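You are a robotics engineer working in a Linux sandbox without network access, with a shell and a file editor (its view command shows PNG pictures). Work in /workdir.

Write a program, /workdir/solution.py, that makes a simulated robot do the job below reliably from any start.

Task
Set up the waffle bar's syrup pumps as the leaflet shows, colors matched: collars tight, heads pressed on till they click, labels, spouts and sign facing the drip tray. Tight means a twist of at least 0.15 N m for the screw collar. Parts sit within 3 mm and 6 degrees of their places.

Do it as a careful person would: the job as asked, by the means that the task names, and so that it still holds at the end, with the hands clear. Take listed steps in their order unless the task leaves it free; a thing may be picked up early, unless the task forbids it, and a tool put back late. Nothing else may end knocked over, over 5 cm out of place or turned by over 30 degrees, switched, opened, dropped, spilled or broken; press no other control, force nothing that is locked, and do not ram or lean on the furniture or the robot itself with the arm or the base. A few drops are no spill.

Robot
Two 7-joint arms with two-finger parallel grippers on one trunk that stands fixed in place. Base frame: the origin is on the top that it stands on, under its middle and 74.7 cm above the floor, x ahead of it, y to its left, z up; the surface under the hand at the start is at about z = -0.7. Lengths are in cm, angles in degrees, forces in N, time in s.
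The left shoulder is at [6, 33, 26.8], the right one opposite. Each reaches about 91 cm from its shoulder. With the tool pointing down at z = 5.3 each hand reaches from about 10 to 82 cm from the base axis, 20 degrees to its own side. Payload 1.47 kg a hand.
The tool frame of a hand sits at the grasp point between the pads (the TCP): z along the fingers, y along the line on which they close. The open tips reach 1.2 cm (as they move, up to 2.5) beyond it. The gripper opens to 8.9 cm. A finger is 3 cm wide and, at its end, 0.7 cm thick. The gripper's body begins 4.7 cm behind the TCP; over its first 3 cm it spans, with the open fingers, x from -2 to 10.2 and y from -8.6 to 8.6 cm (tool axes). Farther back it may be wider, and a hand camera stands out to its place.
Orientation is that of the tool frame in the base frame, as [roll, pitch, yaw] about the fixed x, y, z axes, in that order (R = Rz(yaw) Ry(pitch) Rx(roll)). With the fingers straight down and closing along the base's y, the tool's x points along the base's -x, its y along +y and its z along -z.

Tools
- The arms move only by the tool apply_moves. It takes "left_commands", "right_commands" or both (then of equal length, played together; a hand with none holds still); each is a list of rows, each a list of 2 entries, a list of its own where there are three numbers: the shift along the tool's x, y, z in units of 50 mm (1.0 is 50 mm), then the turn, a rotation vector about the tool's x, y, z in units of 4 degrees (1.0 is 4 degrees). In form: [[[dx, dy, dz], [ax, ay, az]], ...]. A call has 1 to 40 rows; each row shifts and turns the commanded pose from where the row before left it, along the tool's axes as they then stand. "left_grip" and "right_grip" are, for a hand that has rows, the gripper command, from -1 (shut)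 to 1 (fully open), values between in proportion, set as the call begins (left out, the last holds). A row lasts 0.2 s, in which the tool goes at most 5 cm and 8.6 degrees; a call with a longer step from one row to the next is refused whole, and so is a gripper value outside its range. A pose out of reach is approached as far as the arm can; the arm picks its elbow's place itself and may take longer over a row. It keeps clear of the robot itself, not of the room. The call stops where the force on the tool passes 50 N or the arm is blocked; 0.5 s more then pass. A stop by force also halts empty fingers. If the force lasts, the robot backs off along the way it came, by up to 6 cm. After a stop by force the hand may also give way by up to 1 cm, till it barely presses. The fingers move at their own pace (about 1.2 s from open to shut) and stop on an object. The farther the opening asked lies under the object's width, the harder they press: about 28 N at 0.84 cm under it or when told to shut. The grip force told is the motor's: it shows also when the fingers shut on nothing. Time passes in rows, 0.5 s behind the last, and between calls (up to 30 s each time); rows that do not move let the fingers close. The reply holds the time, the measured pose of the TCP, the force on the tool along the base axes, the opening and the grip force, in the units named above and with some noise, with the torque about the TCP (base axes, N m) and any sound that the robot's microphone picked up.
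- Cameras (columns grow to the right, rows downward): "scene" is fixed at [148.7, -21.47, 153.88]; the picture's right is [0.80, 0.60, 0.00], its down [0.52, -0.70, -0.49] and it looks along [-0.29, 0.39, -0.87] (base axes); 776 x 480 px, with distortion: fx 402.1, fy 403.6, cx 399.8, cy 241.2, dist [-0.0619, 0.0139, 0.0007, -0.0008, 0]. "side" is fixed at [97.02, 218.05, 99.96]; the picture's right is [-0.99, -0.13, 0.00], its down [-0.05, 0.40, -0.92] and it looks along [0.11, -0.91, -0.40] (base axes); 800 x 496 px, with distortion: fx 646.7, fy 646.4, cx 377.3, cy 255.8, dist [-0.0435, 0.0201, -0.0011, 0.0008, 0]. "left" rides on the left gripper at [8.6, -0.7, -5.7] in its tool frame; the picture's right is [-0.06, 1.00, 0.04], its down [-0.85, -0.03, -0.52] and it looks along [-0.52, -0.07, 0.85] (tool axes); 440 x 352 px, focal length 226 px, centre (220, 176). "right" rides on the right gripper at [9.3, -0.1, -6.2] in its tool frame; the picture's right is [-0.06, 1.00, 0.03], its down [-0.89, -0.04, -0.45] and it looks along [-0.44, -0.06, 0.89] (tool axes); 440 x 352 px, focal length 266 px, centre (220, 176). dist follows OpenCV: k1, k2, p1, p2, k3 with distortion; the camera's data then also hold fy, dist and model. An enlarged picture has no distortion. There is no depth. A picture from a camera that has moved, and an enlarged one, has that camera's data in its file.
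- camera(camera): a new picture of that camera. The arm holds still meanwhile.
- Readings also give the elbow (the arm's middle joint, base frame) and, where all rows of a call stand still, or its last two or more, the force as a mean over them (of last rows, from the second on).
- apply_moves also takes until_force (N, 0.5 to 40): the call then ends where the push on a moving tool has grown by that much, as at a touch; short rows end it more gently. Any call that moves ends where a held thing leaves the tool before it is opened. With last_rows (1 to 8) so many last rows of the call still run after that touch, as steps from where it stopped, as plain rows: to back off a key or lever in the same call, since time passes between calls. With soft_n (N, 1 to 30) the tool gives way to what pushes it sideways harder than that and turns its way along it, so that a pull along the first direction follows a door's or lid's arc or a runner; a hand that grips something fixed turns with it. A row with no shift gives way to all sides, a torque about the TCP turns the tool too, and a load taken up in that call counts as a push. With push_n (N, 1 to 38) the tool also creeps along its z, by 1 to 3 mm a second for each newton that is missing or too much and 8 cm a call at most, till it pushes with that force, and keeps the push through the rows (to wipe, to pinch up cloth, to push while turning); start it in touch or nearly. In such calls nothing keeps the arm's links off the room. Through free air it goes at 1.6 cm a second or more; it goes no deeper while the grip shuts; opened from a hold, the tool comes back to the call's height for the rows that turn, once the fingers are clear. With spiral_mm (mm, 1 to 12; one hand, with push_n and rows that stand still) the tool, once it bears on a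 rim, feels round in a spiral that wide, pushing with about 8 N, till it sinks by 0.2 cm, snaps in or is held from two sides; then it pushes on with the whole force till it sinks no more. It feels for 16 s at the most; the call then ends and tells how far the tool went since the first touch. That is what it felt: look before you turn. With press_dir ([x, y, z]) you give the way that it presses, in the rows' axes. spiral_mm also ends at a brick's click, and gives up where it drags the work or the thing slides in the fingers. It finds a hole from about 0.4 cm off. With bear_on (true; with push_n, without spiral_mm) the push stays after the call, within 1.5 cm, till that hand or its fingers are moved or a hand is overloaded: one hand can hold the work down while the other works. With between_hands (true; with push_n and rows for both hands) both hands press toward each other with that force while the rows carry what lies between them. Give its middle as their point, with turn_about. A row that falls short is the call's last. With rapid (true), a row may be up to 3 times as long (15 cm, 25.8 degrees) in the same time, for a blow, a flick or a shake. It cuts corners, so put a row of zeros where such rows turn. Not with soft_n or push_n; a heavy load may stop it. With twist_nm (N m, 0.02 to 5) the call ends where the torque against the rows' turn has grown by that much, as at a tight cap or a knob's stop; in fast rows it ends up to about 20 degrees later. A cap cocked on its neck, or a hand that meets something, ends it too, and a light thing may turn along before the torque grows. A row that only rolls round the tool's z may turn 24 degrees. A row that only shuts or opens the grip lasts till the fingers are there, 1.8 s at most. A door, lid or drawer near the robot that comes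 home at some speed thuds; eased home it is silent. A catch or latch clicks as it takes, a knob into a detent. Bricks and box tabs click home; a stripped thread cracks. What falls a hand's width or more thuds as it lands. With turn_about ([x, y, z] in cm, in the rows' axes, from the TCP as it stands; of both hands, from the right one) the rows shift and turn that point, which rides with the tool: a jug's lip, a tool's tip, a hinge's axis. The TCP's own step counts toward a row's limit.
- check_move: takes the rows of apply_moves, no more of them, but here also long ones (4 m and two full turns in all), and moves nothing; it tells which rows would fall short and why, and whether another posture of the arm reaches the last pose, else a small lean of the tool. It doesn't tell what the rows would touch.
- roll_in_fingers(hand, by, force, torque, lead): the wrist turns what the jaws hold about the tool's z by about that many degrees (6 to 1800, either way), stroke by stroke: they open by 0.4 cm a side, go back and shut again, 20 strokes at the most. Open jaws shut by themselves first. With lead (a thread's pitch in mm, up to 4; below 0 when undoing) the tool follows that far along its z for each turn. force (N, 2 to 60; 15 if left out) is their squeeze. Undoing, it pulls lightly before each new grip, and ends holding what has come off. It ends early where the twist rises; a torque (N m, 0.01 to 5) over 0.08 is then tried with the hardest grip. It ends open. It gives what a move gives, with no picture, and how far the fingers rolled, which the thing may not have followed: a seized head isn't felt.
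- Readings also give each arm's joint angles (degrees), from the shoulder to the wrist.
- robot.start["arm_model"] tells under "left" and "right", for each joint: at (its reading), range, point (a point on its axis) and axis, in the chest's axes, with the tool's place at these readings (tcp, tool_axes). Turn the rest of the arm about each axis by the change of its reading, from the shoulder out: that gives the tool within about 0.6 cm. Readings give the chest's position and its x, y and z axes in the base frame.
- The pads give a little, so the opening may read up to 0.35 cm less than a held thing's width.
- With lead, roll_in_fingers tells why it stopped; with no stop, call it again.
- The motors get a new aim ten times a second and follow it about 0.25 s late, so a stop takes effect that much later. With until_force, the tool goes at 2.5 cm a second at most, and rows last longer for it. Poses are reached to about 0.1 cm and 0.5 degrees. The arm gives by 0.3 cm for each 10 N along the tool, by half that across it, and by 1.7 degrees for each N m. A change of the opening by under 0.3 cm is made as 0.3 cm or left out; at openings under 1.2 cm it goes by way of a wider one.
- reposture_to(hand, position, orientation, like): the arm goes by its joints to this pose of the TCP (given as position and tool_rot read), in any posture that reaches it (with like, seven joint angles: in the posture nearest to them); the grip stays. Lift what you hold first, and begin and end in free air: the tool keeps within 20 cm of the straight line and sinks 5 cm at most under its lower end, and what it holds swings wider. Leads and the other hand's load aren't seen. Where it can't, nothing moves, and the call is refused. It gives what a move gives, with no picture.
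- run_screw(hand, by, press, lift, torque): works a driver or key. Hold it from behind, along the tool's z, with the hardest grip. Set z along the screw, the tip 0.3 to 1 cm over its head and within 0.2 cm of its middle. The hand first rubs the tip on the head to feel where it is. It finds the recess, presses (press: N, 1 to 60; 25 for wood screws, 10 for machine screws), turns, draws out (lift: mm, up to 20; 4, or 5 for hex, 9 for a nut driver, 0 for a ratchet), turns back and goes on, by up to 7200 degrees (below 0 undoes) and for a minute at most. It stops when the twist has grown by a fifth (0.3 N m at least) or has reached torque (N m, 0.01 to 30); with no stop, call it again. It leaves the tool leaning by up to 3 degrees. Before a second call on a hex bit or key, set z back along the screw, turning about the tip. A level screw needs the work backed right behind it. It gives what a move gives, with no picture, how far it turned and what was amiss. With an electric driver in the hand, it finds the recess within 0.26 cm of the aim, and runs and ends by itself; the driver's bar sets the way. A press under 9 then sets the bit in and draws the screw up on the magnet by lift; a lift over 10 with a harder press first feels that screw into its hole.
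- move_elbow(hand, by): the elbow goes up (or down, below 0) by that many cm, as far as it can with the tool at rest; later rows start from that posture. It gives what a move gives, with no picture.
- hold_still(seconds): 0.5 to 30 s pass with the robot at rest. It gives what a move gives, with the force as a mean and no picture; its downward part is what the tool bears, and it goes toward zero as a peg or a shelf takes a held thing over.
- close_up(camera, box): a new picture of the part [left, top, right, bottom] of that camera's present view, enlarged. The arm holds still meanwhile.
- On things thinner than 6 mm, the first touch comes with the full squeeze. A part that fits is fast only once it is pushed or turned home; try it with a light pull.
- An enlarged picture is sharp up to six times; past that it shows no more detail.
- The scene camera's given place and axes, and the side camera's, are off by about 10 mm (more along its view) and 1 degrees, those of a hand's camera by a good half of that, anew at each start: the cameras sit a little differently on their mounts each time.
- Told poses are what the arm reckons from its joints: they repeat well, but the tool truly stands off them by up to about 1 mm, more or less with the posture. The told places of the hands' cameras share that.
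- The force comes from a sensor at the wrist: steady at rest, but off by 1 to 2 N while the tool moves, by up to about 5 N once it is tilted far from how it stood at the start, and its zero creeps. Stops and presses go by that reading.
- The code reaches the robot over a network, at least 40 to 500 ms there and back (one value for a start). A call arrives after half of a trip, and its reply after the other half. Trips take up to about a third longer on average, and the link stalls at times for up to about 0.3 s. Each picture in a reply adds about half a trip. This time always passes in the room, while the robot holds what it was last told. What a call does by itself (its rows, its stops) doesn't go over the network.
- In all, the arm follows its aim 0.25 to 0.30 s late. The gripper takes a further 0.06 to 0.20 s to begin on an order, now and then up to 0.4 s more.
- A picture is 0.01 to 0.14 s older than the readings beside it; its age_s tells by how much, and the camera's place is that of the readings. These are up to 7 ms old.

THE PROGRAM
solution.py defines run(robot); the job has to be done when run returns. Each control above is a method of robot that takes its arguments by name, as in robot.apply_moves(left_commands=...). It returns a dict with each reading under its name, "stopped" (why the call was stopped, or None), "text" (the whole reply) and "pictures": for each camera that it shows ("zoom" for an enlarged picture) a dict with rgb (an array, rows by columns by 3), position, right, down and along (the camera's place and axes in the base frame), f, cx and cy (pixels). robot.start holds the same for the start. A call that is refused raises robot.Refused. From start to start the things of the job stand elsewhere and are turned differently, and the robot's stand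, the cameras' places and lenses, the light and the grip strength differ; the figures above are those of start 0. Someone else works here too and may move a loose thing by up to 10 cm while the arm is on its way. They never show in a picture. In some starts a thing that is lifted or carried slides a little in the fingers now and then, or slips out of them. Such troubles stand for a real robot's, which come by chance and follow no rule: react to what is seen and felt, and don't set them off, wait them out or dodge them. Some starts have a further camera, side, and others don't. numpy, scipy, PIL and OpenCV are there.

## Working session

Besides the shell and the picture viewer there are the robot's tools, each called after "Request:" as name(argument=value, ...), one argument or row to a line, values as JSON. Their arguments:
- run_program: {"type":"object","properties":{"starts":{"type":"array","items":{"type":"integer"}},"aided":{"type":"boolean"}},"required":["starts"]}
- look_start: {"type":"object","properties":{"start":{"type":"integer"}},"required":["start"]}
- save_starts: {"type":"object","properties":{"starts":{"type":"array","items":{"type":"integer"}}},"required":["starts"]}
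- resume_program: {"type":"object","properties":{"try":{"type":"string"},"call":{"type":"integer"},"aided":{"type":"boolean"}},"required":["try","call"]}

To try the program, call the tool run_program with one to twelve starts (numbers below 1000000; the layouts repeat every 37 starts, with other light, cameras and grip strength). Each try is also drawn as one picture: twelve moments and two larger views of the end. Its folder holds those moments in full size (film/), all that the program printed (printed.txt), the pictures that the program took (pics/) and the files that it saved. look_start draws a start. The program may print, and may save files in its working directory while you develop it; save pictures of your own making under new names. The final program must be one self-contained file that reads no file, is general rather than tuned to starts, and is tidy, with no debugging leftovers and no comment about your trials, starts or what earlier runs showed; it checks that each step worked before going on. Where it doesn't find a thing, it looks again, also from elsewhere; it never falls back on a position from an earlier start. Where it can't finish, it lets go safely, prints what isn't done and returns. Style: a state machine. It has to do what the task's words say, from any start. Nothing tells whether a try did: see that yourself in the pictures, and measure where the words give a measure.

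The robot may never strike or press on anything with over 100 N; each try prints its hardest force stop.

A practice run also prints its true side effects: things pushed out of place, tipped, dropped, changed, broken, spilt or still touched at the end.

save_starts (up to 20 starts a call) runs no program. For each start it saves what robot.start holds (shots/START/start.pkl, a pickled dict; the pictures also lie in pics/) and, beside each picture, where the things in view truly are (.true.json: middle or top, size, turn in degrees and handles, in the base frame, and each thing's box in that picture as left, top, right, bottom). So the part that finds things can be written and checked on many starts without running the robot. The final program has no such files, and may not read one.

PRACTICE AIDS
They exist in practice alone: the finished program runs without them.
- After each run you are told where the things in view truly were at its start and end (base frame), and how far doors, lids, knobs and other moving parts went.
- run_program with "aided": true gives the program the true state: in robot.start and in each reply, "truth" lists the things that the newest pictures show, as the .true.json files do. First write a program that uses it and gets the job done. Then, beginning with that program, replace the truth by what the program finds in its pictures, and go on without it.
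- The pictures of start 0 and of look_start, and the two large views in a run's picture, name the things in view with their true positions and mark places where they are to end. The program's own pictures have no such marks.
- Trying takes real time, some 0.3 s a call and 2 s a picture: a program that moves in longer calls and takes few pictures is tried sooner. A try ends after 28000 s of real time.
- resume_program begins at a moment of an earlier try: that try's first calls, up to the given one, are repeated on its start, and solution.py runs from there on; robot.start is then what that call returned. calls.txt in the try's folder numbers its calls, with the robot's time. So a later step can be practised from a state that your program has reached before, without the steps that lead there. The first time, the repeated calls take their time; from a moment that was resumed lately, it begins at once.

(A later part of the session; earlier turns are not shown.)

```bash
cd /workdir && cat src/p1_base.py src/p2_shapes.py src/p3_arm.py
```

```text
"""Set up the waffle bar's syrup pumps.

Lengths are in cm, angles in degrees, forces in N; a pose is a 4 x 4 matrix in the base frame.
"""
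import contextlib
import copy
import functools
import itertools

import cv2
import numpy as np
from scipy.spatial import ConvexHull, cKDTree
from scipy.spatial.transform import Rotation

X, Y, Z = np.eye(3)


class Trouble(Exception):
    """A step did not work out."""


class NoWay(Trouble):
    """An arm can't get to a pose."""


NOTHING = (np.inf, None, None)


def cheaper(one, other):
    """The better of two choices, each of which begins with its cost."""
    return other if other[0] < one[0] else one


# ------------------------------------------------------------------ poses

def unit(v):
    return v / np.maximum(np.linalg.norm(v, axis=-1, keepdims=True), 1e-9)


def shift(x=0.0, y=0.0, z=0.0):
    T = np.eye(4)
    T[:3, 3] = x, y, z
    return T


def turn(vector):
    """The pose turned by a rotation vector in degrees."""
    T = np.eye(4)
    T[:3, :3] = cv2.Rodrigues(np.radians(np.asarray(vector, float)))[0]
    return T


def frame(origin, x, z):
    """The pose with this origin and z axis whose x axis lies nearest to x."""
    T = shift(*origin)
    z = unit(np.asarray(z, float))
    y = unit(np.cross(z, x))
    T[:3, :3] = np.column_stack([np.cross(y, z), y, z])
    return T


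def placed(T, origin):
    """T's orientation at another origin."""
    T = T.copy()
    T[:3, 3] = origin
    return T


def inverse(T):
    return placed(placed(T, 0).T, -T[:3, 3] @ T[:3, :3])


def carry(T, points):
    return points @ T[:3, :3].T + T[:3, 3]


def turn_between(A, B):
    """The rotation vector from A to B in A's axes."""
    return Rotation.from_matrix(A[:3, :3].T @ B[:3, :3]).as_rotvec(degrees=True)


def gap(A, B):
    """Distance and angle between two poses."""
    return np.linalg.norm(A[:3, 3] - B[:3, 3]), np.linalg.norm(turn_between(A, B))


def angle(a, b):
    return np.degrees(np.arccos(np.clip(np.sum(unit(a) * unit(b), axis=-1), -1, 1)))


def blend(A, B, share):
    return placed(A @ turn(turn_between(A, B) * share), A[:3, 3] + (B[:3, 3] - A[:3, 3]) * share)


DOWN = frame((0, 0, 0), -X, -Z)


# ------------------------------------------------------------------ shapes

def box(x, y, z):
    return np.array(list(itertools.product(x, y, z)), float)


def lathe(*rings, sides=24):
    """The corners of a round body; each ring is a radius and a height."""
    a = np.arange(sides) * 2 * np.pi / sides
    return np.vstack([np.column_stack([r * np.cos(a), r * np.sin(a), np.full(sides, z)]) for r, z in rings])


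def loop(x, y, z, rounding=0.0):
    """A level rectangle with these half sides and its corners rounded."""
    a = np.radians([0, 30, 60, 90] if rounding else [0])
    quarter = np.column_stack([x - rounding + rounding * np.cos(a), y - rounding + rounding * np.sin(a)])
    flat = np.vstack([quarter, quarter[::-1] * [-1, 1], -quarter, quarter[::-1] * [1, -1]])
    return np.column_stack([flat, np.full(len(flat), z)])


def rod(start, end, radius):
    start, end = np.array(start, float), np.array(end, float)
    return carry(frame(start, X, end - start), lathe((radius, 0), (radius, np.linalg.norm(end - start)), sides=12))


def dots(starts, ends, grain):
    """Evenly spread points on line segments, and the segment of each."""
    reached = np.concatenate([[0], np.cumsum(np.linalg.norm(ends - starts, axis=1))])
    at = np.interp(np.arange(grain / 2, reached[-1], grain), reached, np.arange(len(reached)))
    which = at.astype(int)
    return starts[which] + (at - which)[:, None] * (ends - starts)[which], which


class Shape:
    """A union of convex solids, each given as (paint, corners), and closed lines drawn on them."""

    def __init__(self, solids, lines=(), grain=0.25):
        planes, edges, skin, paints = [], [], [], []
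        for paint, corners in solids:
            hull = ConvexHull(corners)
            planes.append(np.unique(hull.equations.round(6), axis=0))
            normals = hull.equations[:, :3]
            for i, k in itertools.product(range(len(normals)), range(3)):
                j = hull.neighbors[i, k]
                if i < j and paint != "vague" and normals[i] @ normals[j] < 0.9999:
                    edges.append([*corners[np.delete(hull.simplices[i], k)], normals[i], normals[j]])
            skin.append(self.cover(corners[hull.simplices], 1.3 * grain))
            paints += [paint] * len(skin[-1])
        for line in lines:
            edges += [[a, b, Z, -Z] for a, b in zip(line, np.roll(line, 1, axis=0))]
        edges = np.array(edges)
        self.planes = np.vstack(planes)
        self.firsts = np.cumsum([0] + [len(p) for p in planes[:-1]])
        self.solids = [corners for _, corners in solids]
        self.corners = np.vstack(self.solids)
        self.middle = (self.corners.min(0) + self.corners.max(0)) / 2
        self.radius = np.linalg.norm(self.corners - self.middle, axis=1).max()
        self.points, which = dots(edges[:, 0], edges[:, 1], grain)
        self.tangents, self.faces = unit(edges[which, 1] - edges[which, 0]), edges[which, 2:]
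        self.sharp = angle(self.faces[:, 0], self.faces[:, 1]) > 35
        outer = self.distance(np.vstack(skin)) > -0.01
        self.skin, self.paints = np.vstack(skin)[outer], np.array(paints)[outer]

    @staticmethod
    def cover(triangles, grain):
        """Points about a grain apart on these triangles."""
        area = np.linalg.norm(np.cross(triangles[:, 1] - triangles[:, 0], triangles[:, 2] - triangles[:, 0]), axis=1)
        chance = np.random.default_rng(0)
        which = chance.choice(len(area), int(4 * area.sum() / grain ** 2) + 20, p=area / area.sum())
        points = np.einsum("nk,nkd->nd", chance.dirichlet([0.6] * 3, len(which)), triangles[which])
        points = np.vstack([triangles.reshape(-1, 3), points])
        return points[np.unique(np.floor(points / grain), axis=0, return_index=True)[1]]

    def traced(self, points, tangents):
        """A copy that has only these edge points, and hides none of them."""
        trace = copy.copy(self)
        trace.points, trace.tangents, trace.planes = points, tangents, self.planes + [0, 0, 0, self.radius]
        trace.faces, trace.sharp = np.tile([Z, -Z], (len(points), 1, 1)), np.ones(len(points), bool)
        return trace

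    def distance(self, points):
        """How far outside these points are, at least."""
        heights = self.planes[:, :3] @ points.T + self.planes[:, 3:]
        return np.maximum.reduceat(heights, self.firsts).min(0)

    def stray(self, A, B):
        """How far its corners get apart between two poses."""
        return np.linalg.norm(carry(A, self.corners) - carry(B, self.corners), axis=1).max()

    def hides(self, points, eye, margin):
        """Which points the shape, grown by the margin, hides from the eye."""
        near = self.planes[:, :3] @ points.T + self.planes[:, 3:] - margin
        far = (self.planes[:, :3] @ eye + self.planes[:, 3] - margin)[:, None]
        crossing = near / (near - far + 1e-12)
        enter = np.maximum.reduceat(np.where(near > 0, np.where(far > 0, 2, crossing), 0), self.firsts)
        leave = np.minimum.reduceat(np.where((near < 0) & (far > 0), crossing, 1), self.firsts)
        return (enter < leave).any(0)


def reach_of_tips(width):
    """How far the fingertips stand beyond the TCP at this opening."""
    return np.sqrt(5.2 ** 2 - (width / 2 - 1) ** 2) - 2.8


@functools.lru_cache(maxsize=None)
def gripper(width, whole):
    """The fingers at this opening, in the tool frame; if whole, with the body and its camera."""
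    tip, y = reach_of_tips(width), width / 2 + 0.06
    out, back = (np.interp(width, [0, 2, 4, 8.9], v) for v in ([5.1, 6.05, 6.85, 8.5], [-3.9, -4.3, -4.9, -6.9]))
    solids = [("black", np.vstack([box((-1.5, 1.5), (y, y + 0.7), (tip - 3.9, tip - 0.15)),
                                   box((-1.35, 1.35), (y, y + 0.7), [tip])])),
              ("black", box((-0.8, 0.8), (y + 0.6, y + 1.27), (tip - 3.9, tip - 0.85))),
              ("vague", box((-1.4, 1.4), (y + 0.1, y + 1.6), (tip - 5.2, tip - 3.9))),
              ("vague", np.vstack([box((-0.7, 0.7), (y + 0.3, y + 1.7), [tip - 4.3]),
                                   box((-0.7, 0.7), [out], (back, back - 1)), box((-0.7, 0.7), (1, 5), [-9])]))]
    solids += [(paint, corners * [1, -1, 1]) for paint, corners in solids]
    if whole:
        solids += [("vague", np.vstack([box((-2.6, 2.6), (-5, 5), [-4.7]), box((-3.9, 3.9), (-5, 5), (-14, -20))])),
                   ("vague", box((6.9, 11.3), (-2.3, 2.3), (-10.3, -5.9))),
                   ("vague", np.vstack([box((7, 9), (-1, 1), [-8]), box((2, 4.5), (-1, 1), [-13])])),
                   ("vague", box((-5.8, -3), (-2.5, 2.5), (-12, -8.2)))]
    return Shape(solids, grain=1.0 if whole else 0.3)


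def hand(width, whole=True):
    return gripper(round(max(float(width), 0.0), 1), whole)


COLOURS = ("red", "orange", "blue")
POCKETS, SLOT, RECESS, STAND = (-8.5, 0.0, 8.5), (16.75, 0.0), (0.0, -7.92), (-31.5, 0.55, 0.4)
TUBES = [(x, 0.45, 0) for x in (24.5, 31.0, 37.5)]

CADDY = Shape([("brown", box((-13, 20.5), (-4, 4), (0, 3.8))), ("brown", box((-13, 13), (-11.7, -3.9), (0, 1.38)))],
              [loop(2.82, 2.82, 3.8) + [x, 0, 0] for x in POCKETS]
              + [loop(2.9, 0.5, 3.8) + [*SLOT, 0], loop(12.15, 2.83, 1.38) + [*RECESS, 0]], grain=0.6)
BOARD = Shape([("wood", box((-38, 44), (-28, 6), (-0.8, 0)))], grain=1.0)
HOLDERS = Shape([("wood", lathe((1.65, 0), (1.65, 6.55)) + tube) for tube in TUBES]
                + [("wood", box((-35.4, -27.6), (-0.9, 2.0), (0, 1.65)))], grain=0.3)
PEDESTAL = Shape([("vague", lathe((7, -27), (7, 2), sides=12))], [loop(1, 1, 0)], grain=1.5)
LEAFLET = Shape([("white", np.vstack([box((-21, 21), (-9.65, 9.65), (0, 0.57)), box((-21, 21), (5.3, 6.3), [26.5])]))], grain=1.0)

TRAY = Shape([("vague", np.vstack([loop(12, 2.69, z, 0.46) for z in (0, 1.74)]))],
             [loop(12, 2.69, 1.75, 0.46), loop(11.73, 2.42, 1.78, 0.2)], grain=0.4)
SLITS = np.linspace(-11.04, 11.04, 24)
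GRATE = Shape([("vague", box((-12, 12), (-2.7, 2.7), (0.6, 1.34))), ("vague", box((-11.6, 11.6), (-2.3, 2.3), (0, 0.6)))],
              [loop(11.98, 2.66, 1.35)] + [loop(0.2, 1.7, 1.35, 0.19) + [x, 0, 0] for x in SLITS], grain=0.4)
SIGN = Shape([("wood", box((-2.8, 2.8), (-0.4, 0.4), (0, 10)))], grain=0.3)
CROCK = Shape([("cream", np.vstack([loop(2.68, 2.68, z, 0.6) for z in (0, 6.6)])),
               ("colour", np.vstack([loop(2.68, 2.68, 6.6, 0.6), loop(2.68, 2.68, 6.75, 0.6), loop(1.98, 1.98, 7.42, 0.6)])),
               ("cream", lathe((1.4, 7.42), (1.4, 9)))], [lathe((0.84, 9))], grain=0.3)
BARREL = Shape([("white", lathe((0.3, 0), (0.3, 2.75), sides=12)), ("white", lathe((0.3, 2.75), (0.8, 3.6), (0.8, 6.6))),
                ("white", lathe((1.35, 6.6), (1.35, 6.88))), ("white", lathe((0.7, 6.88), (0.7, 8.75))),
                ("steel", lathe((0.36, 8.75), (0.36, 10.2), sides=12))], grain=0.2)
COLLAR = Shape([("black", lathe((1.87, 0), (1.87, 1.56)))], [lathe((0.74, 1.56)), lathe((1.45, 0))], grain=0.2)
HEAD = Shape([("colour", lathe((0.9, 0), (0.9, 1.45))), ("colour", lathe((1.37, 1.45), (1.37, 2.45))),
              ("colour", rod((0, -1.2, 1.96), (0, -4.65, 1.96), 0.33)), ("colour", rod((0, -4.5, 1.96), (0, -5.1, 1.22), 0.32))],
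             grain=0.2)


# ------------------------------------------------------------------ arms

SPINE, LINK_RADIUS, SHOULDER_RADIUS = [1, 3, 5, 6], 6.0, 5.3


class Chain:
    """An arm's kinematics, for many postures at once.

    The shoulder's housing stands out inward; with the first joint under the angle named shy it may brush something.
    """

    def __init__(self, model, chest, chest_axes):
        axes = np.array(chest_axes)
        self.zero = np.array(model["at"])
        self.limits = np.array(model["range"])
        self.points = np.array(chest) + np.array(model["point"]) @ axes
        self.axes = unit(np.array(model["axis"]) @ axes)
        tool = np.array(model["tool_axes"]) @ axes
        self.tool = frame(np.array(chest) + np.array(model["tcp"]) @ axes, tool[0], tool[2])
        self.shy = 24.0

    def mind(self, thing):
        """Sets how far the shoulder can turn outward before its housing gets to a thing."""
        angles = np.arange(24, -91, -3)
        housings = self.points[0] + [turn(each * self.axes[0])[:3, 1] * -8.5 * np.sign(self.points[0, 1]) for each in angles]
        clear = cKDTree(carry(thing.pose, thing.shape.skin)).query(housings)[0] > LINK_RADIUS
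        self.shy = float(angles[max(np.cumprod(clear).sum() - 1, 0)])

    def forward(self, joints):
        """Tool poses, and a point on each joint's axis with its direction."""
        R, p = np.tile(np.eye(3), (len(joints), 1, 1)), np.zeros((len(joints), 3))
        points, axes = [], []
        for k in range(7):
            points.append(R @ self.points[k] + p)
            axes.append(R @ self.axes[k])
            R = R @ Rotation.from_rotvec(np.outer(joints[:, k] - self.zero[k], self.axes[k]), degrees=True).as_matrix()
            p = points[-1] - R @ self.points[k]
        T = np.tile(np.eye(4), (len(joints), 1, 1))
        T[:, :3, :3], T[:, :3, 3] = R, p
        return T @ self.tool, np.stack(points, 1), np.stack(axes, 1)

    def solve(self, goals):
        """Elbow-up postures for these tool poses, which of them get there, and points along their links."""
        goals = np.array(goals)
        out = goals[:, :3, 3] - 24.7 * goals[:, :3, 2] - self.points[0]
        rest = np.tile([0.0, 5, 0, 100, 0, 80, 0], (len(goals), 1))
        bearing = np.degrees(np.arctan2(out[:, 1], out[:, 0])) * self.axes[0, 2]
        rest[:, 0] = np.maximum(bearing, self.shy + 3)
        rest[:, 2] = bearing - rest[:, 0]
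        springs = np.where(rest[:, 2:3] < 0, [0.8, 0, 0, 0, 0, 0, 0], [0.2, 0, 0.2, 0, 0.1, 0, 0])
        joints = rest.copy()
        T, _, axes = self.forward(joints)
        seen = np.einsum("nji,nj->ni", T[:, :3, :3], goals[:, :3, 0])
        joints[:, 6] = np.degrees(np.arctan2(seen[:, 1], seen[:, 0])) * np.sum(axes[:, 6] * T[:, :3, 2], 1)
        for step in range(30):
            T, points, axes = self.forward(joints)
            twist = Rotation.from_matrix(goals[:, :3, :3] @ T[:, :3, :3].transpose(0, 2, 1)).as_rotvec()
            miss = np.hstack([goals[:, :3, 3] - T[:, :3, 3], 25 * twist])
            J = np.concatenate([np.cross(axes, T[:, None, :3, 3] - points), 25 * axes], 2)
            pull = np.radians(rest - joints) * springs * (step < 20)
            wanted = miss - np.einsum("nkd,nk->nd", J, pull)
            move = pull + (J @ np.linalg.solve(J.transpose(0, 2, 1) @ J + 4 * np.eye(6), wanted[..., None]))[..., 0]
            joints += np.degrees(move / np.maximum(1, np.abs(move).max(1, keepdims=True) / 0.35))
            joints[:, :6] = np.clip(joints[:, :6], self.limits[:6, 0] + 6, self.limits[:6, 1] - 6)
            joints[:, 3] = np.maximum(joints[:, 3], 36)
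        joints[:, 6] = (joints[:, 6] + 180) % 360 - 180
        return joints, np.linalg.norm(miss, axis=1) < 0.15, points[:, SPINE]
```

```bash
cd /workdir && cat src/p4_sight.py src/p5_find.py
```

```text
# ------------------------------------------------------------------ pictures

class Thing:
    """Something on the table: its shape, where it is, whether that is in doubt, and whether it is known to be gone from there."""

    def __init__(self, name, shape, pose, colour=None, doubtful=False):
        self.name, self.shape, self.pose, self.colour = name, shape, pose, colour
        self.doubtful, self.gone = doubtful, False

    @property
    def middle(self):
        return carry(self.pose, self.shape.middle)


class Lens:
    """How a hand camera truly sits against its told place, and its colour cast."""

    def __init__(self):
        self.reset()

    def reset(self):
        self.offset, self.cast = np.eye(4), np.zeros(3, np.float32)


def ramp(value, none, full):
    return np.clip((value - none) / (full - none), 0, 1)


def paint_match(paint, logs):
    """How well colours, as logarithms, go with a paint."""
    warm, yellow, light = logs[..., 0] - logs[..., 1], logs[..., 1] - logs[..., 2], logs.mean(-1) - 5.24
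    blue = ramp(yellow, -0.1, -0.28) * ramp(warm, 0.3, 0.1)
    red = ramp(warm - yellow, 0.15, 0.4) * ramp(warm, 0.1, 0.3)
    grey = ramp(yellow, 0.24, 0.13) * ramp(warm, 0.18, 0.1) * (1 - blue)
    slate = ramp(warm, 0.16, 0.06)
    return {"red": red, "blue": blue, "steel": grey,
            "orange": ramp(warm + yellow, 0.55, 1.0) * ramp(warm, 0.15, 0.29) * (1 - red),
            "white": grey * ramp(light, -0.3, 0.0), "paper": grey * ramp(light, -0.5, -0.25),
            "black": grey * ramp(light, -0.25, -0.55), "slate": slate, "dark": slate * ramp(light, -0.4, -0.9),
            "brown": ramp(warm, 0.1, 0.2) * ramp(light, -0.1, -0.3) * ramp(yellow, 0.5, 0.35) * (1 - red)}[paint]


def sample(image, pixels):
    """An image's values at these places, given as rows of pixels."""
    flat = np.clip(pixels.reshape(-1, 2) - 0.5, -5, 5000).astype(np.float32)
    padded = np.resize(flat, (len(flat) // 1000 + 1, 1000, 2))
    values = cv2.remap(image, padded, None, cv2.INTER_LINEAR)
    return values.reshape(-1, *image.shape[2:])[:len(flat)].reshape(*pixels.shape[:-1], *image.shape[2:])


def in_sight(points, eye, things, margin):
    """Which points none of the things, grown by the margin, hides from the eye."""
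    seen, rays = np.ones(len(points), bool), points - eye
    for thing in things:
        to_thing = thing.middle - eye
        share = np.clip(rays @ to_thing / np.sum(rays * rays, -1), 0, 1)
        close = seen & (np.linalg.norm(rays * share[:, None] - to_thing, axis=1) < thing.shape.radius + 1)
        if close.any():
            back = inverse(thing.pose)
            seen[close] = ~thing.shape.hides(carry(back, points[close]), carry(back, eye), margin)
    return seen


class View:
    """A hand camera's picture and where it was taken from."""

    def __init__(self, picture, lens, mount, width):
        self.rgb, self.lens = np.ascontiguousarray(picture["rgb"]), lens
        self.told = frame(picture["position"], picture["right"], picture["along"])
        self.focus, self.centre = picture["f"], np.array([picture["cx"], picture["cy"]])
        self.fingers = Thing("fingers", hand(width, whole=False), self.told @ inverse(mount))
        self.logs = np.log(cv2.GaussianBlur(self.rgb.astype(np.float32), (0, 0), 0.9) + 25)
        tones = self.logs @ np.float32([[0.25, 1, 0], [0.25, -1, 0.8], [0.25, 0, -0.8]])
        self.slopes = [cv2.Sobel(tones, cv2.CV_32F, *order, scale=1 / 8) for order in ((1, 0), (0, 1))]

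    @property
    def pose(self):
        return self.told @ self.lens.offset

    def project(self, points):
        """Pixels and depths of these points."""
        seen = carry(inverse(self.pose), points)
        return self.centre + self.focus * seen[..., :2] / np.maximum(seen[..., 2:], 0.1), seen[..., 2]

    def frames(self, points, border=3):
        pixels, depth = self.project(points)
        return (depth > 1) & (pixels > border).all(-1) & (pixels < np.array(self.rgb.shape[1::-1]) - border).all(-1)

    def shows(self, points, things, margin=0.15):
        """Which points are in the picture and not behind the fingers or one of the things."""
        seen = self.frames(points)
        seen[seen] = in_sight(points[seen], self.pose[:3, 3], [self.fingers, *things], margin)
        return seen

    def colours(self, points):
        return sample(self.logs, self.project(points)[0]) - self.lens.cast

    def contrast(self, paint, size, things):
        """A picture of where a paint stands out in patches under so many cm wide, beside one of what the things leave free."""
        free = np.ones(self.logs.shape[:2], np.float32)
        for thing in [self.fingers, *things]:
            for corners in thing.shape.solids:
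                pixels, depth = self.project(carry(thing.pose, corners))
                if (depth > 1).sum() > 2:
                    cv2.fillConvexPoly(free, cv2.convexHull(pixels[depth > 1].astype(np.int32)), 0)
        free = cv2.erode(free, np.ones((5, 5)))
        match = paint_match(paint, self.logs - self.lens.cast) * free
        span = int(size * self.focus / self.pose[2, 3]) + 1
        around = cv2.blur(match, (2 * span,) * 2) / (cv2.blur(free, (2 * span,) * 2) + 0.01)
        broad = cv2.morphologyEx(match, cv2.MORPH_OPEN, np.ones((span | 1,) * 2))
        return np.dstack([(match - np.maximum(around, broad)) * free, free])

    def outline(self, shape, pose, things):
        """Which of a shape's edge points this view should show."""
        eye = carry(inverse(pose), self.pose[:3, 3])
        facing = np.einsum("nkd,nd->nk", shape.faces, eye - shape.points) > 0
        which = np.flatnonzero(np.where(shape.sharp, facing.any(1), facing[:, 0] != facing[:, 1]))
        points = carry(pose, shape.points[which])
        which = which[self.frames(points) if shape is self.fingers.shape else self.shows(points, things)]
        return which[~shape.hides(shape.points[which], eye, -0.01)]

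    def edges(self, points, tangents, reach):
        """Looks across the projected edges for edges in the picture, as far as the reach in cm.

        Gives for each point the directions in which a shift moves it across by a cm, as seen at its depth,
        and the places and strengths of the edges found.
        """
        pixels, depth = self.project(points)
        along = unit(self.project(points + 0.01 * tangents)[0] - pixels)
        across, scale = along[:, ::-1] * [1, -1], depth / self.focus
        count = int(np.clip(reach / scale.min(), 3, 40))
        steps = np.arange(-count - 1, count + 2)
        right, down = (sample(slope, pixels[:, None] + steps[:, None] * across[:, None]) for slope in self.slopes)
        steep, askew = (np.linalg.norm(right * way[:, :1, None] + down * way[:, 1:, None], axis=2) for way in (across, along))
        before, here, after = steep[:, :-2], steep[:, 1:-1], steep[:, 2:]
        peak = (here > before) & (here >= after)
        places = steps[1:-1] + peak * 0.5 * (before - after) / np.minimum(before - 2 * here + after, -1e-9)
        clear = np.maximum(here - 2 * askew[:, 1:-1], 0) ** 2
        ways = np.column_stack([across, -np.sum(across * (pixels - self.centre), 1) / self.focus]) @ self.pose[:3, :3].T
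        return ways, places * scale[:, None], peak * clear / (clear + 0.02 ** 2), scale


def nudge(step):
    return shift(*step[:3]) @ turn(np.degrees(step[3:]))


def fit(shape, pose, views, things=(), reach=0.8, slack=(1, 1, 1, 15, 15, 15), axes=np.eye(4), lenses=()):
    """Moves a shape until its edges lie on edges of the views; gives its pose and the share of edges that do.

    The slack is how far it may be off along and about the axes. The lenses given are adjusted with it.
    """
    doubt = np.concatenate([slack[:3], np.radians(slack[3:])] + [[1, 1, 1, 0.03, 0.03, 0.03]] * len(lenses))
    total, share = np.zeros(len(doubt)), 0.0
    for blur in np.geomspace(reach / 2, 0.03, 4):
        pivot = placed(axes, carry(pose, shape.middle))
        found = []
        for view in views:
            for seen, at in [(shape, pose)] + [(view.fingers.shape, view.fingers.pose)] * bool(lenses):
                which = view.outline(seen, at, things)
                if len(which) > 5:
                    points = carry(at, seen.points[which])
                    ways, *edges = view.edges(points, seen.tangents[which] @ at[:3, :3].T, 2.5 * blur)
                    moved, looked = (np.hstack([ways @ about[:3, :3], np.cross(points - about[:3, 3], ways) @ about[:3, :3]])
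                                     for about in (pivot, view.pose))
                    found.append((np.hstack([moved * (seen is shape)] + [-looked * (lens is view.lens) for lens in lenses]), *edges))
        if not found:
            return pose, 0.0
        step = np.zeros(len(doubt))
        for sharpen in np.geomspace(1, 0.5, 6):
            normal, pull, hits = np.diag(doubt ** -2), -total * doubt ** -2, []
            for J, places, strengths, scale in found:
                spread = np.maximum(blur * sharpen, 0.9 * scale)
                votes = strengths * np.exp(-0.5 * ((places - (J @ step)[:, None]) / spread[:, None]) ** 2)
                weights = 0.2 / (votes.sum(1) + 0.15) / (spread ** 2 + 0.05 ** 2)
                normal = normal + J.T @ (J * (weights * votes.sum(1))[:, None])
                pull = pull + J.T @ (weights * np.sum(votes * places, 1))
                hits.append(votes.max(1))
            step = np.linalg.solve(normal, pull)
        total += step
        pose, share = pivot @ nudge(step[:6]) @ inverse(pivot) @ pose, np.concatenate(hits).mean()
        for k, lens in enumerate(lenses, 1):
            lens.offset = lens.offset @ nudge(step[6 * k:6 * k + 6])
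    return pose, share


class Imprint:
    """The edges that the hand's camera shows of a part when it is grasped, to tell later whether it has slid."""

    def __init__(self, shape, hold, view):
        tool = view.fingers.pose
        pose, _ = fit(shape, tool @ hold, [view], (), 0.4, (0.1, 0.1, 0.1, 1, 1, 1), tool)
        which = view.outline(shape, pose, [])
        points, tangents = shape.points[which], shape.tangents[which]
        if len(which):
            ways, places, strengths, _ = view.edges(carry(pose, points), tangents @ pose[:3, :3].T, 0.2)
            votes = strengths * np.exp(-0.5 * (places / 0.08) ** 2)
            points = points + places[range(len(which)), votes.argmax(1), None] * ways / np.sum(ways ** 2, 1, keepdims=True) @ pose[:3, :3]
            points, tangents = points[votes.max(1) > 0.2], tangents[votes.max(1) > 0.2]
        self.shape, self.pose = shape.traced(points, tangents), inverse(tool) @ pose
        self.spins = (-14, -6, 6, 14) if shape is HEAD else ()

    def slide(self, view, tips):
        """How the part has moved in the tool's axes since it was last seen, if it has; it stays between the fingertips."""
        tool = view.fingers.pose
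        was, pivot = tool @ self.pose, shift(z=tips - 0.6)

        def trial(guess, cost=0.0):
            pose, share = fit(self.shape, guess, [view], (), 0.7, (0.2, 0.03, 0.2, 0.5, 2, 2), tool)
            skin = carry(inverse(tool) @ pose, self.shape.skin)
            fallen = skin[np.abs(skin[:, 0]) < 1.4, 2].min(initial=9) > tips
            return cost + 0.06 * self.shape.stray(pose, was) + fallen - share, pose, share

        best = min((trial(tool @ shift(x, 0, z) @ pivot @ turn(tilt * Y) @ inverse(pivot) @ self.pose, 0.1 * abs(x))
                    for x in (0, -0.5, 0.5) for z in (0, 0.4, 0.8) for tilt in (0, -9, 9)), key=lambda each: each[0])
        _, pose, share = min([best] + [trial(best[1] @ turn(spin * Z), 0.03) for spin in self.spins], key=lambda each: each[0])
        _, unmoved = fit(self.shape, was, [view], (), 0.2, (0.02, 0.02, 0.02, 0.2, 0.2, 0.2), tool)
        if share < 1.1 * unmoved + 0.05 or self.shape.stray(pose, was) < 0.1:
            return None
        self.pose = inverse(tool) @ pose
        return inverse(tool) @ pose @ inverse(was) @ tool


# ------------------------------------------------------------------ finding things

class Kind:
    """A sort of thing.

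    It is told by its shape and by a paint, which it wears in patches under some breadth and between two heights.
    Par is what it scores when in plain sight. It may lie in any of the rests, give or take the wobble.
    """

    def __init__(self, shape, paint, breadth, heights, par, rests=((0, 0, 0),), wobble=4):
        self.shape, self.paint, self.breadth, self.par, self.wobble = shape, paint, breadth, par, wobble
        spots = shape.skin[(shape.skin[:, 2] > heights[0]) & (shape.skin[:, 2] < heights[1])]
        self.spots = CHANCE.permutation(spots)[:70]
        self.rests = Rotation.from_rotvec(np.array(rests, float), degrees=True)


CHANCE = np.random.default_rng(0)
SURE, LIKELY, POSSIBLE = 0.8, 0.62, 0.3
KINDS = {"caddy": Kind(CADDY, "brown", 20, (1, 4), 0.22, wobble=0),
         "leaflet": Kind(LEAFLET, "paper", 60, (1, 20), 0.3, wobble=0),
         "tray": Kind(TRAY, "steel", 10, (1, 2), 0.4, [(0, 0, 0), (0, 0, 0), (18, 0, 0)], 1),
         "grate": Kind(GRATE, "steel", 10, (1, 2), 0.42, [(0, 0, 0), (0, 0, 0), (14, 0, 0)], 1),
         "sign": Kind(SIGN, "dark", 9, (3, 9.5), 0.38, [(0, 0, 0), (50, 0, 0), (80, 0, 0), (0, 90, 0)], 10),
         "crock": Kind(CROCK, None, 2.5, (6.55, 7.4), 0.22, [(0, 0, 0), (90, 0, 0)]),
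         "barrel": Kind(BARREL, "white", 4, (0, 8.8), 0.26, [(80, 0, 0), (84, 0, 0), (0, 0, 0)], 10),
         "collar": Kind(COLLAR, "black", 5, (0, 2), 0.38, [(0, 0, 0), (180, 0, 0), (90, 0, 0)], 8),
         "head": Kind(HEAD, None, 4, (0.8, 3), 0.38, [(0, 0, 0), (15, 0, 0), (0, 180, 0), (0, 90, 0), (0, -90, 0)], 8)}


class Glow:
    """How well a paint stands out in space, over some views, apart from known things that wear it too."""

    def __init__(self, views, paint, size, alike):
        self.maps = [(view, view.contrast(paint, size, alike)) for view in views]

    def __call__(self, groups):
        sums = sum(sample(image, view.project(groups)[0]) for view, image in self.maps).mean(-2)
        return np.maximum(sums[..., 0], 0) / (sums[..., 1] + 1.0)

    def where_seen(self, points, things):
        sums = sum(sample(image, view.project(points[view.shows(points, things, 0.0)])[0]).sum(0) for view, image in self.maps)
        return max(sums[0], 0) / (sums[1] + 0.5 * len(points))


def outside(things, points, margin=0.0):
    """Which points lie outside all of the things."""
    clear = np.ones(len(points), bool)
    for thing in things:
        close = clear & (np.linalg.norm(points - thing.middle, axis=1) < thing.shape.radius + margin)
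        if close.any():
            clear[close] = thing.shape.distance(carry(inverse(thing.pose), points[close])) > margin
    return clear


def candidates(kind, glow, things, low, high):
    """Poses within a box, whose floor is the table, at which a kind of thing covers patches of a paint."""
    grain = max(0.6, kind.shape.radius / 10)
    grid = np.stack(np.meshgrid(*map(np.arange, low, high, (grain, grain, 1.5 * grain))), -1).reshape(-1, 3)
    heat = glow(grid[:, None]) ** 4
    warm = np.argsort(-heat)[:8000]
    grid, heat = grid[warm], heat[warm] * outside(things, grid[warm], 0.5) + 1e-12
    hull = kind.shape.corners[ConvexHull(kind.shape.corners).vertices]

    def score(turns, places):
        over = (turns[:, 2] @ hull.T).min(1) + places[:, 2] - low[2]
        spots = np.einsum("nij,kj->nki", turns, kind.spots) + places[:, None]
        return glow(spots) * ramp(over, -2.5, -0.5) * ramp(over, 8, 1.5)

    count = 4000
    rests = CHANCE.integers(len(kind.rests), size=count)
    turns = (Rotation.from_euler("z", CHANCE.uniform(0, 360, (count, 1)), degrees=True) * kind.rests[rests]).as_matrix()
    places = grid[CHANCE.choice(len(grid), count, p=heat / heat.sum())]
    places = places - np.einsum("nij,nj->ni", turns, CHANCE.choice(kind.spots, count))
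    middles = places + turns @ kind.shape.middle
    seeds = []
    for i in np.argsort(-score(turns, places))[:1000]:
        peers = [k for k in seeds if rests[k] == rests[i]]
        near = [k for k in peers if np.linalg.norm(middles[k] - middles[i]) < 1.5 + kind.shape.radius / 2]
        if len(peers) < 36 / len(kind.rests) and len(near) < 2 and all(np.trace(turns[k].T @ turns[i]) < 2.7 for k in near):
            seeds.append(i)
    turns, places, tries = turns[seeds], places[seeds], 30
    centre = kind.spots.mean(0)
    for size in np.geomspace(1, 0.15, 7):
        steps = CHANCE.normal(0, size, (len(seeds), tries, 6)) * (np.arange(tries) > 0)[:, None]
        twist = steps[..., 3:].reshape(-1, 3) * [kind.wobble, kind.wobble, 18]
        tried = Rotation.from_rotvec(twist, degrees=True).as_matrix() @ np.repeat(turns, tries, 0)
        moved = np.repeat(places + turns @ centre, tries, 0) + 1.2 * grain * steps[..., :3].reshape(-1, 3) - tried @ centre
        scores = score(tried, moved).reshape(-1, tries)
        best = scores.argmax(1) + tries * np.arange(len(seeds))
        turns, places, scores = tried[best], moved[best], scores.max(1)
    return [frame(places[i], turns[i, :, 0], turns[i, :, 2]) for i in np.argsort(-scores) if scores[i] > 0.4 * scores.max()]


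def flat_guesses(views, things, low, high, level):
    """Poses in an area at which the sign, lying flat with its upper face on some level, has edges along all four rims."""
    grain, found = 0.2, []
    grid = np.stack(np.meshgrid(*map(np.arange, np.subtract(low, 5), np.add(high, 5), (grain, grain)), level), -1)[:, :, 0]
    edges, counts = 0, 0.5
    for view in views:
        down, right = np.gradient(view.colours(grid).mean(-1))
        doubled, seen = (right + 1j * down) ** 2, view.shows(grid.reshape(-1, 3), things, 0.4).reshape(down.shape)
        edges, counts = edges + seen * doubled / (np.abs(doubled) + 0.03 ** 2), counts + seen
    for spin in range(0, 180, 4):
        across, rims = (edges / counts * np.exp(-2j * np.radians(spin))).real, []
        corners = np.int32(carry(turn(spin * Z), loop(2.8, 5, 0))[:, :2] / grain + 30.5)
        for k in range(4):
            rim = cv2.line(np.zeros((61, 61)), corners[k - 1], corners[k], 1.0, 2)
            rims.append(cv2.filter2D(across * (-1) ** k, -1, rim / rim.sum()))
        scores = np.min(rims, 0) + 0.3 * np.mean(rims, 0)
        found.append((scores.max(), shift(*grid.reshape(-1, 3)[scores.argmax()]) @ turn(spin * Z) @ turn(90 * X) @ shift(0, -0.4, -5)))
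    return [pose for _, pose in distinct(sorted(found, key=lambda each: -each[0]))[:3]]


def weakest_rim(pose, views, things):
    """How well the views show the least clear of the sign's rims; one of them may be hidden."""
    x, _, z = (SIGN.points / (2.8, 1, 5) - Z).T
    rims, hits, counts = np.argmax([x, -x, z, -z], axis=0), np.zeros(4), np.zeros(4)
    for view in views:
        which = view.outline(SIGN, pose, things)
        if len(which):
            _, places, strengths, _ = view.edges(carry(pose, SIGN.points[which]), SIGN.tangents[which] @ pose[:3, :3].T, 0.2)
            hits += np.bincount(rims[which], (strengths * np.exp(-0.5 * (places / 0.1) ** 2)).max(1), 4)
            counts += np.bincount(rims[which], None, 4)
    return np.sort(hits / (counts + 10))[int(counts.min() < 15)]


def over_floor(board, points):
    """How far points are from the board or, beside it, the table."""
    local = carry(inverse(board), points)
    return np.minimum(BOARD.distance(local), local[:, 2] + 0.8)


def tumbled(shape, pose):
    """A pose shifted and turned by chance."""
    middle = shift(*carry(pose, shape.middle))
    return middle @ shift(*CHANCE.normal((0, 0, 0.3), 0.6)) @ turn(CHANCE.normal(0, 50 / shape.radius, 3)) @ inverse(middle) @ pose


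def search(name, colour, views, things, board, areas=(), guesses=(), tumbles=0):
    """The likely poses of a thing, from guesses or in areas of the table, with their scores, the best first.

    While none is sure, the best ones are tumbled so many times, since a thing may lean on others in any way.
    """
    kind = KINDS[name]
    alike = [thing for thing in things if thing.name in ("leaflet", "links", "hand")
             or thing.name in KINDS and (KINDS[thing.name].paint, thing.colour) == (kind.paint, colour)]
    glow, level, tilt = Glow(views, colour or kind.paint, kind.breadth, alike), board[2, 3] - 0.8, 2 * kind.wobble + 0.01

    def settled(guess, reach=max(0.8, kind.shape.radius / 7)):
        pose, share = fit(kind.shape, guess, views, things, reach, (1, 1, 0.3, tilt, tilt, 15))
        skin = carry(pose, kind.shape.skin)
        lift = over_floor(board, skin).min()
        afloat = ramp(abs(lift), 0.2, 0.6) * (lift < 0 or outside(things, skin, 0.3).all())
        proof = weakest_rim(pose, views, things) if name == "sign" else glow.where_seen(carry(pose, kind.spots), things)
        return share * np.sqrt(proof) * (1 - 0.25 * afloat) / kind.par, pose

    found = [settled(guess) for guess in guesses] + [settled(guess, 0.5) for guess in guesses[:1]]
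    for low, high in areas:
        for guess in candidates(kind, glow, things, (*low, level), (*high, level + 11)):
            lift = over_floor(board, carry(guess, kind.shape.corners)).min()
            found.append(settled(shift(z=-lift * (abs(lift) < 1.2)) @ guess))
        if name == "sign":
            found += [settled(guess) for rise in (0.8, 1.6, 2.4) for guess in flat_guesses(views, things, low, high, level + rise)]
    found.sort(key=lambda each: -each[0])
    for _ in range(tumbles):
        if found[0][0] < SURE:
            found += [settled(tumbled(kind.shape, pose)) for _, pose in found[:3] for _ in range(12)]
            found.sort(key=lambda each: -each[0])
    return found


def distinct(found):
    """Those of some scored poses that are not close to a better one."""
    return [(score, pose) for k, (score, pose) in enumerate(found) if all(gap(pose, better)[0] > 3 for _, better in found[:k])]


def onto_slits(pose, views, things):
    """The grate's pose, slid along its length until all its slits lie on dark stripes."""
    along = np.arange(-24, 24, 0.05)
    points, stripes = carry(pose, box(along, (-1.2, -0.4, 0.4, 1.2), [1.35])), 0
    for view in views:
        light = view.colours(points).reshape(len(along), -1).mean(1)
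        dark = np.minimum(np.roll(light, 10), np.roll(light, -10)) - light
        stripes += (np.tanh(dark.clip(0) / 0.1) - 0.3) * view.shows(points, things).reshape(len(along), -1).all(1)
    slips = np.arange(-12, 12, 0.05)
    return pose @ shift(slips[np.argmax(np.interp(slips[:, None, None] + SLITS[:, None] + (-0.15, 0, 0.15), along, stripes).sum((1, 2)))])


def wears(paint, pose, patch, views, things):
    """How much of a patch that faces a thing's -y has this paint; None where no view shows it."""
    points, values = carry(pose, patch), []
    for view in views:
        if angle(-pose[:3, 1], view.pose[:3, 3] - points.mean(0)) < 72:
            values += list(paint_match(paint, view.colours(points[view.shows(points, things)])))
    return np.mean(values) if len(values) > len(patch) / 3 else None


MARKS = {"crock": ([box(np.linspace(-1.9, 1.9, 6), [-2.7], np.linspace(3.1, 6.0, 6))], [turn(spin * Z) for spin in (0, 90, 180, 270)]),
         "sign": ([box(np.linspace(-2.1, 2.1, 7), [-0.42], np.linspace(*band, 5)) for band in ((3.3, 6.7), (8.2, 9.3))],
                  [turn(spin * Z) @ end for end in (shift(z=10) @ turn(180 * Y), np.eye(4)) for spin in (180, 0)])}


def marked_way(part, views, things):
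    """A part's pose with its label or face where the views show it, and whether they leave no doubt of that."""
    patches, ways = MARKS[part.name]
    shares = [[wears(part.colour or "slate", part.pose @ way, patch, views, things) for patch in patches] for way in ways]
    scores = np.array([sum(0.17 if share is None else share for share in each) for each in shares])
    second, first = np.argsort(scores, kind="stable")[-2:]
    return part.pose @ ways[first], scores[first] > scores[second] + 0.1
```

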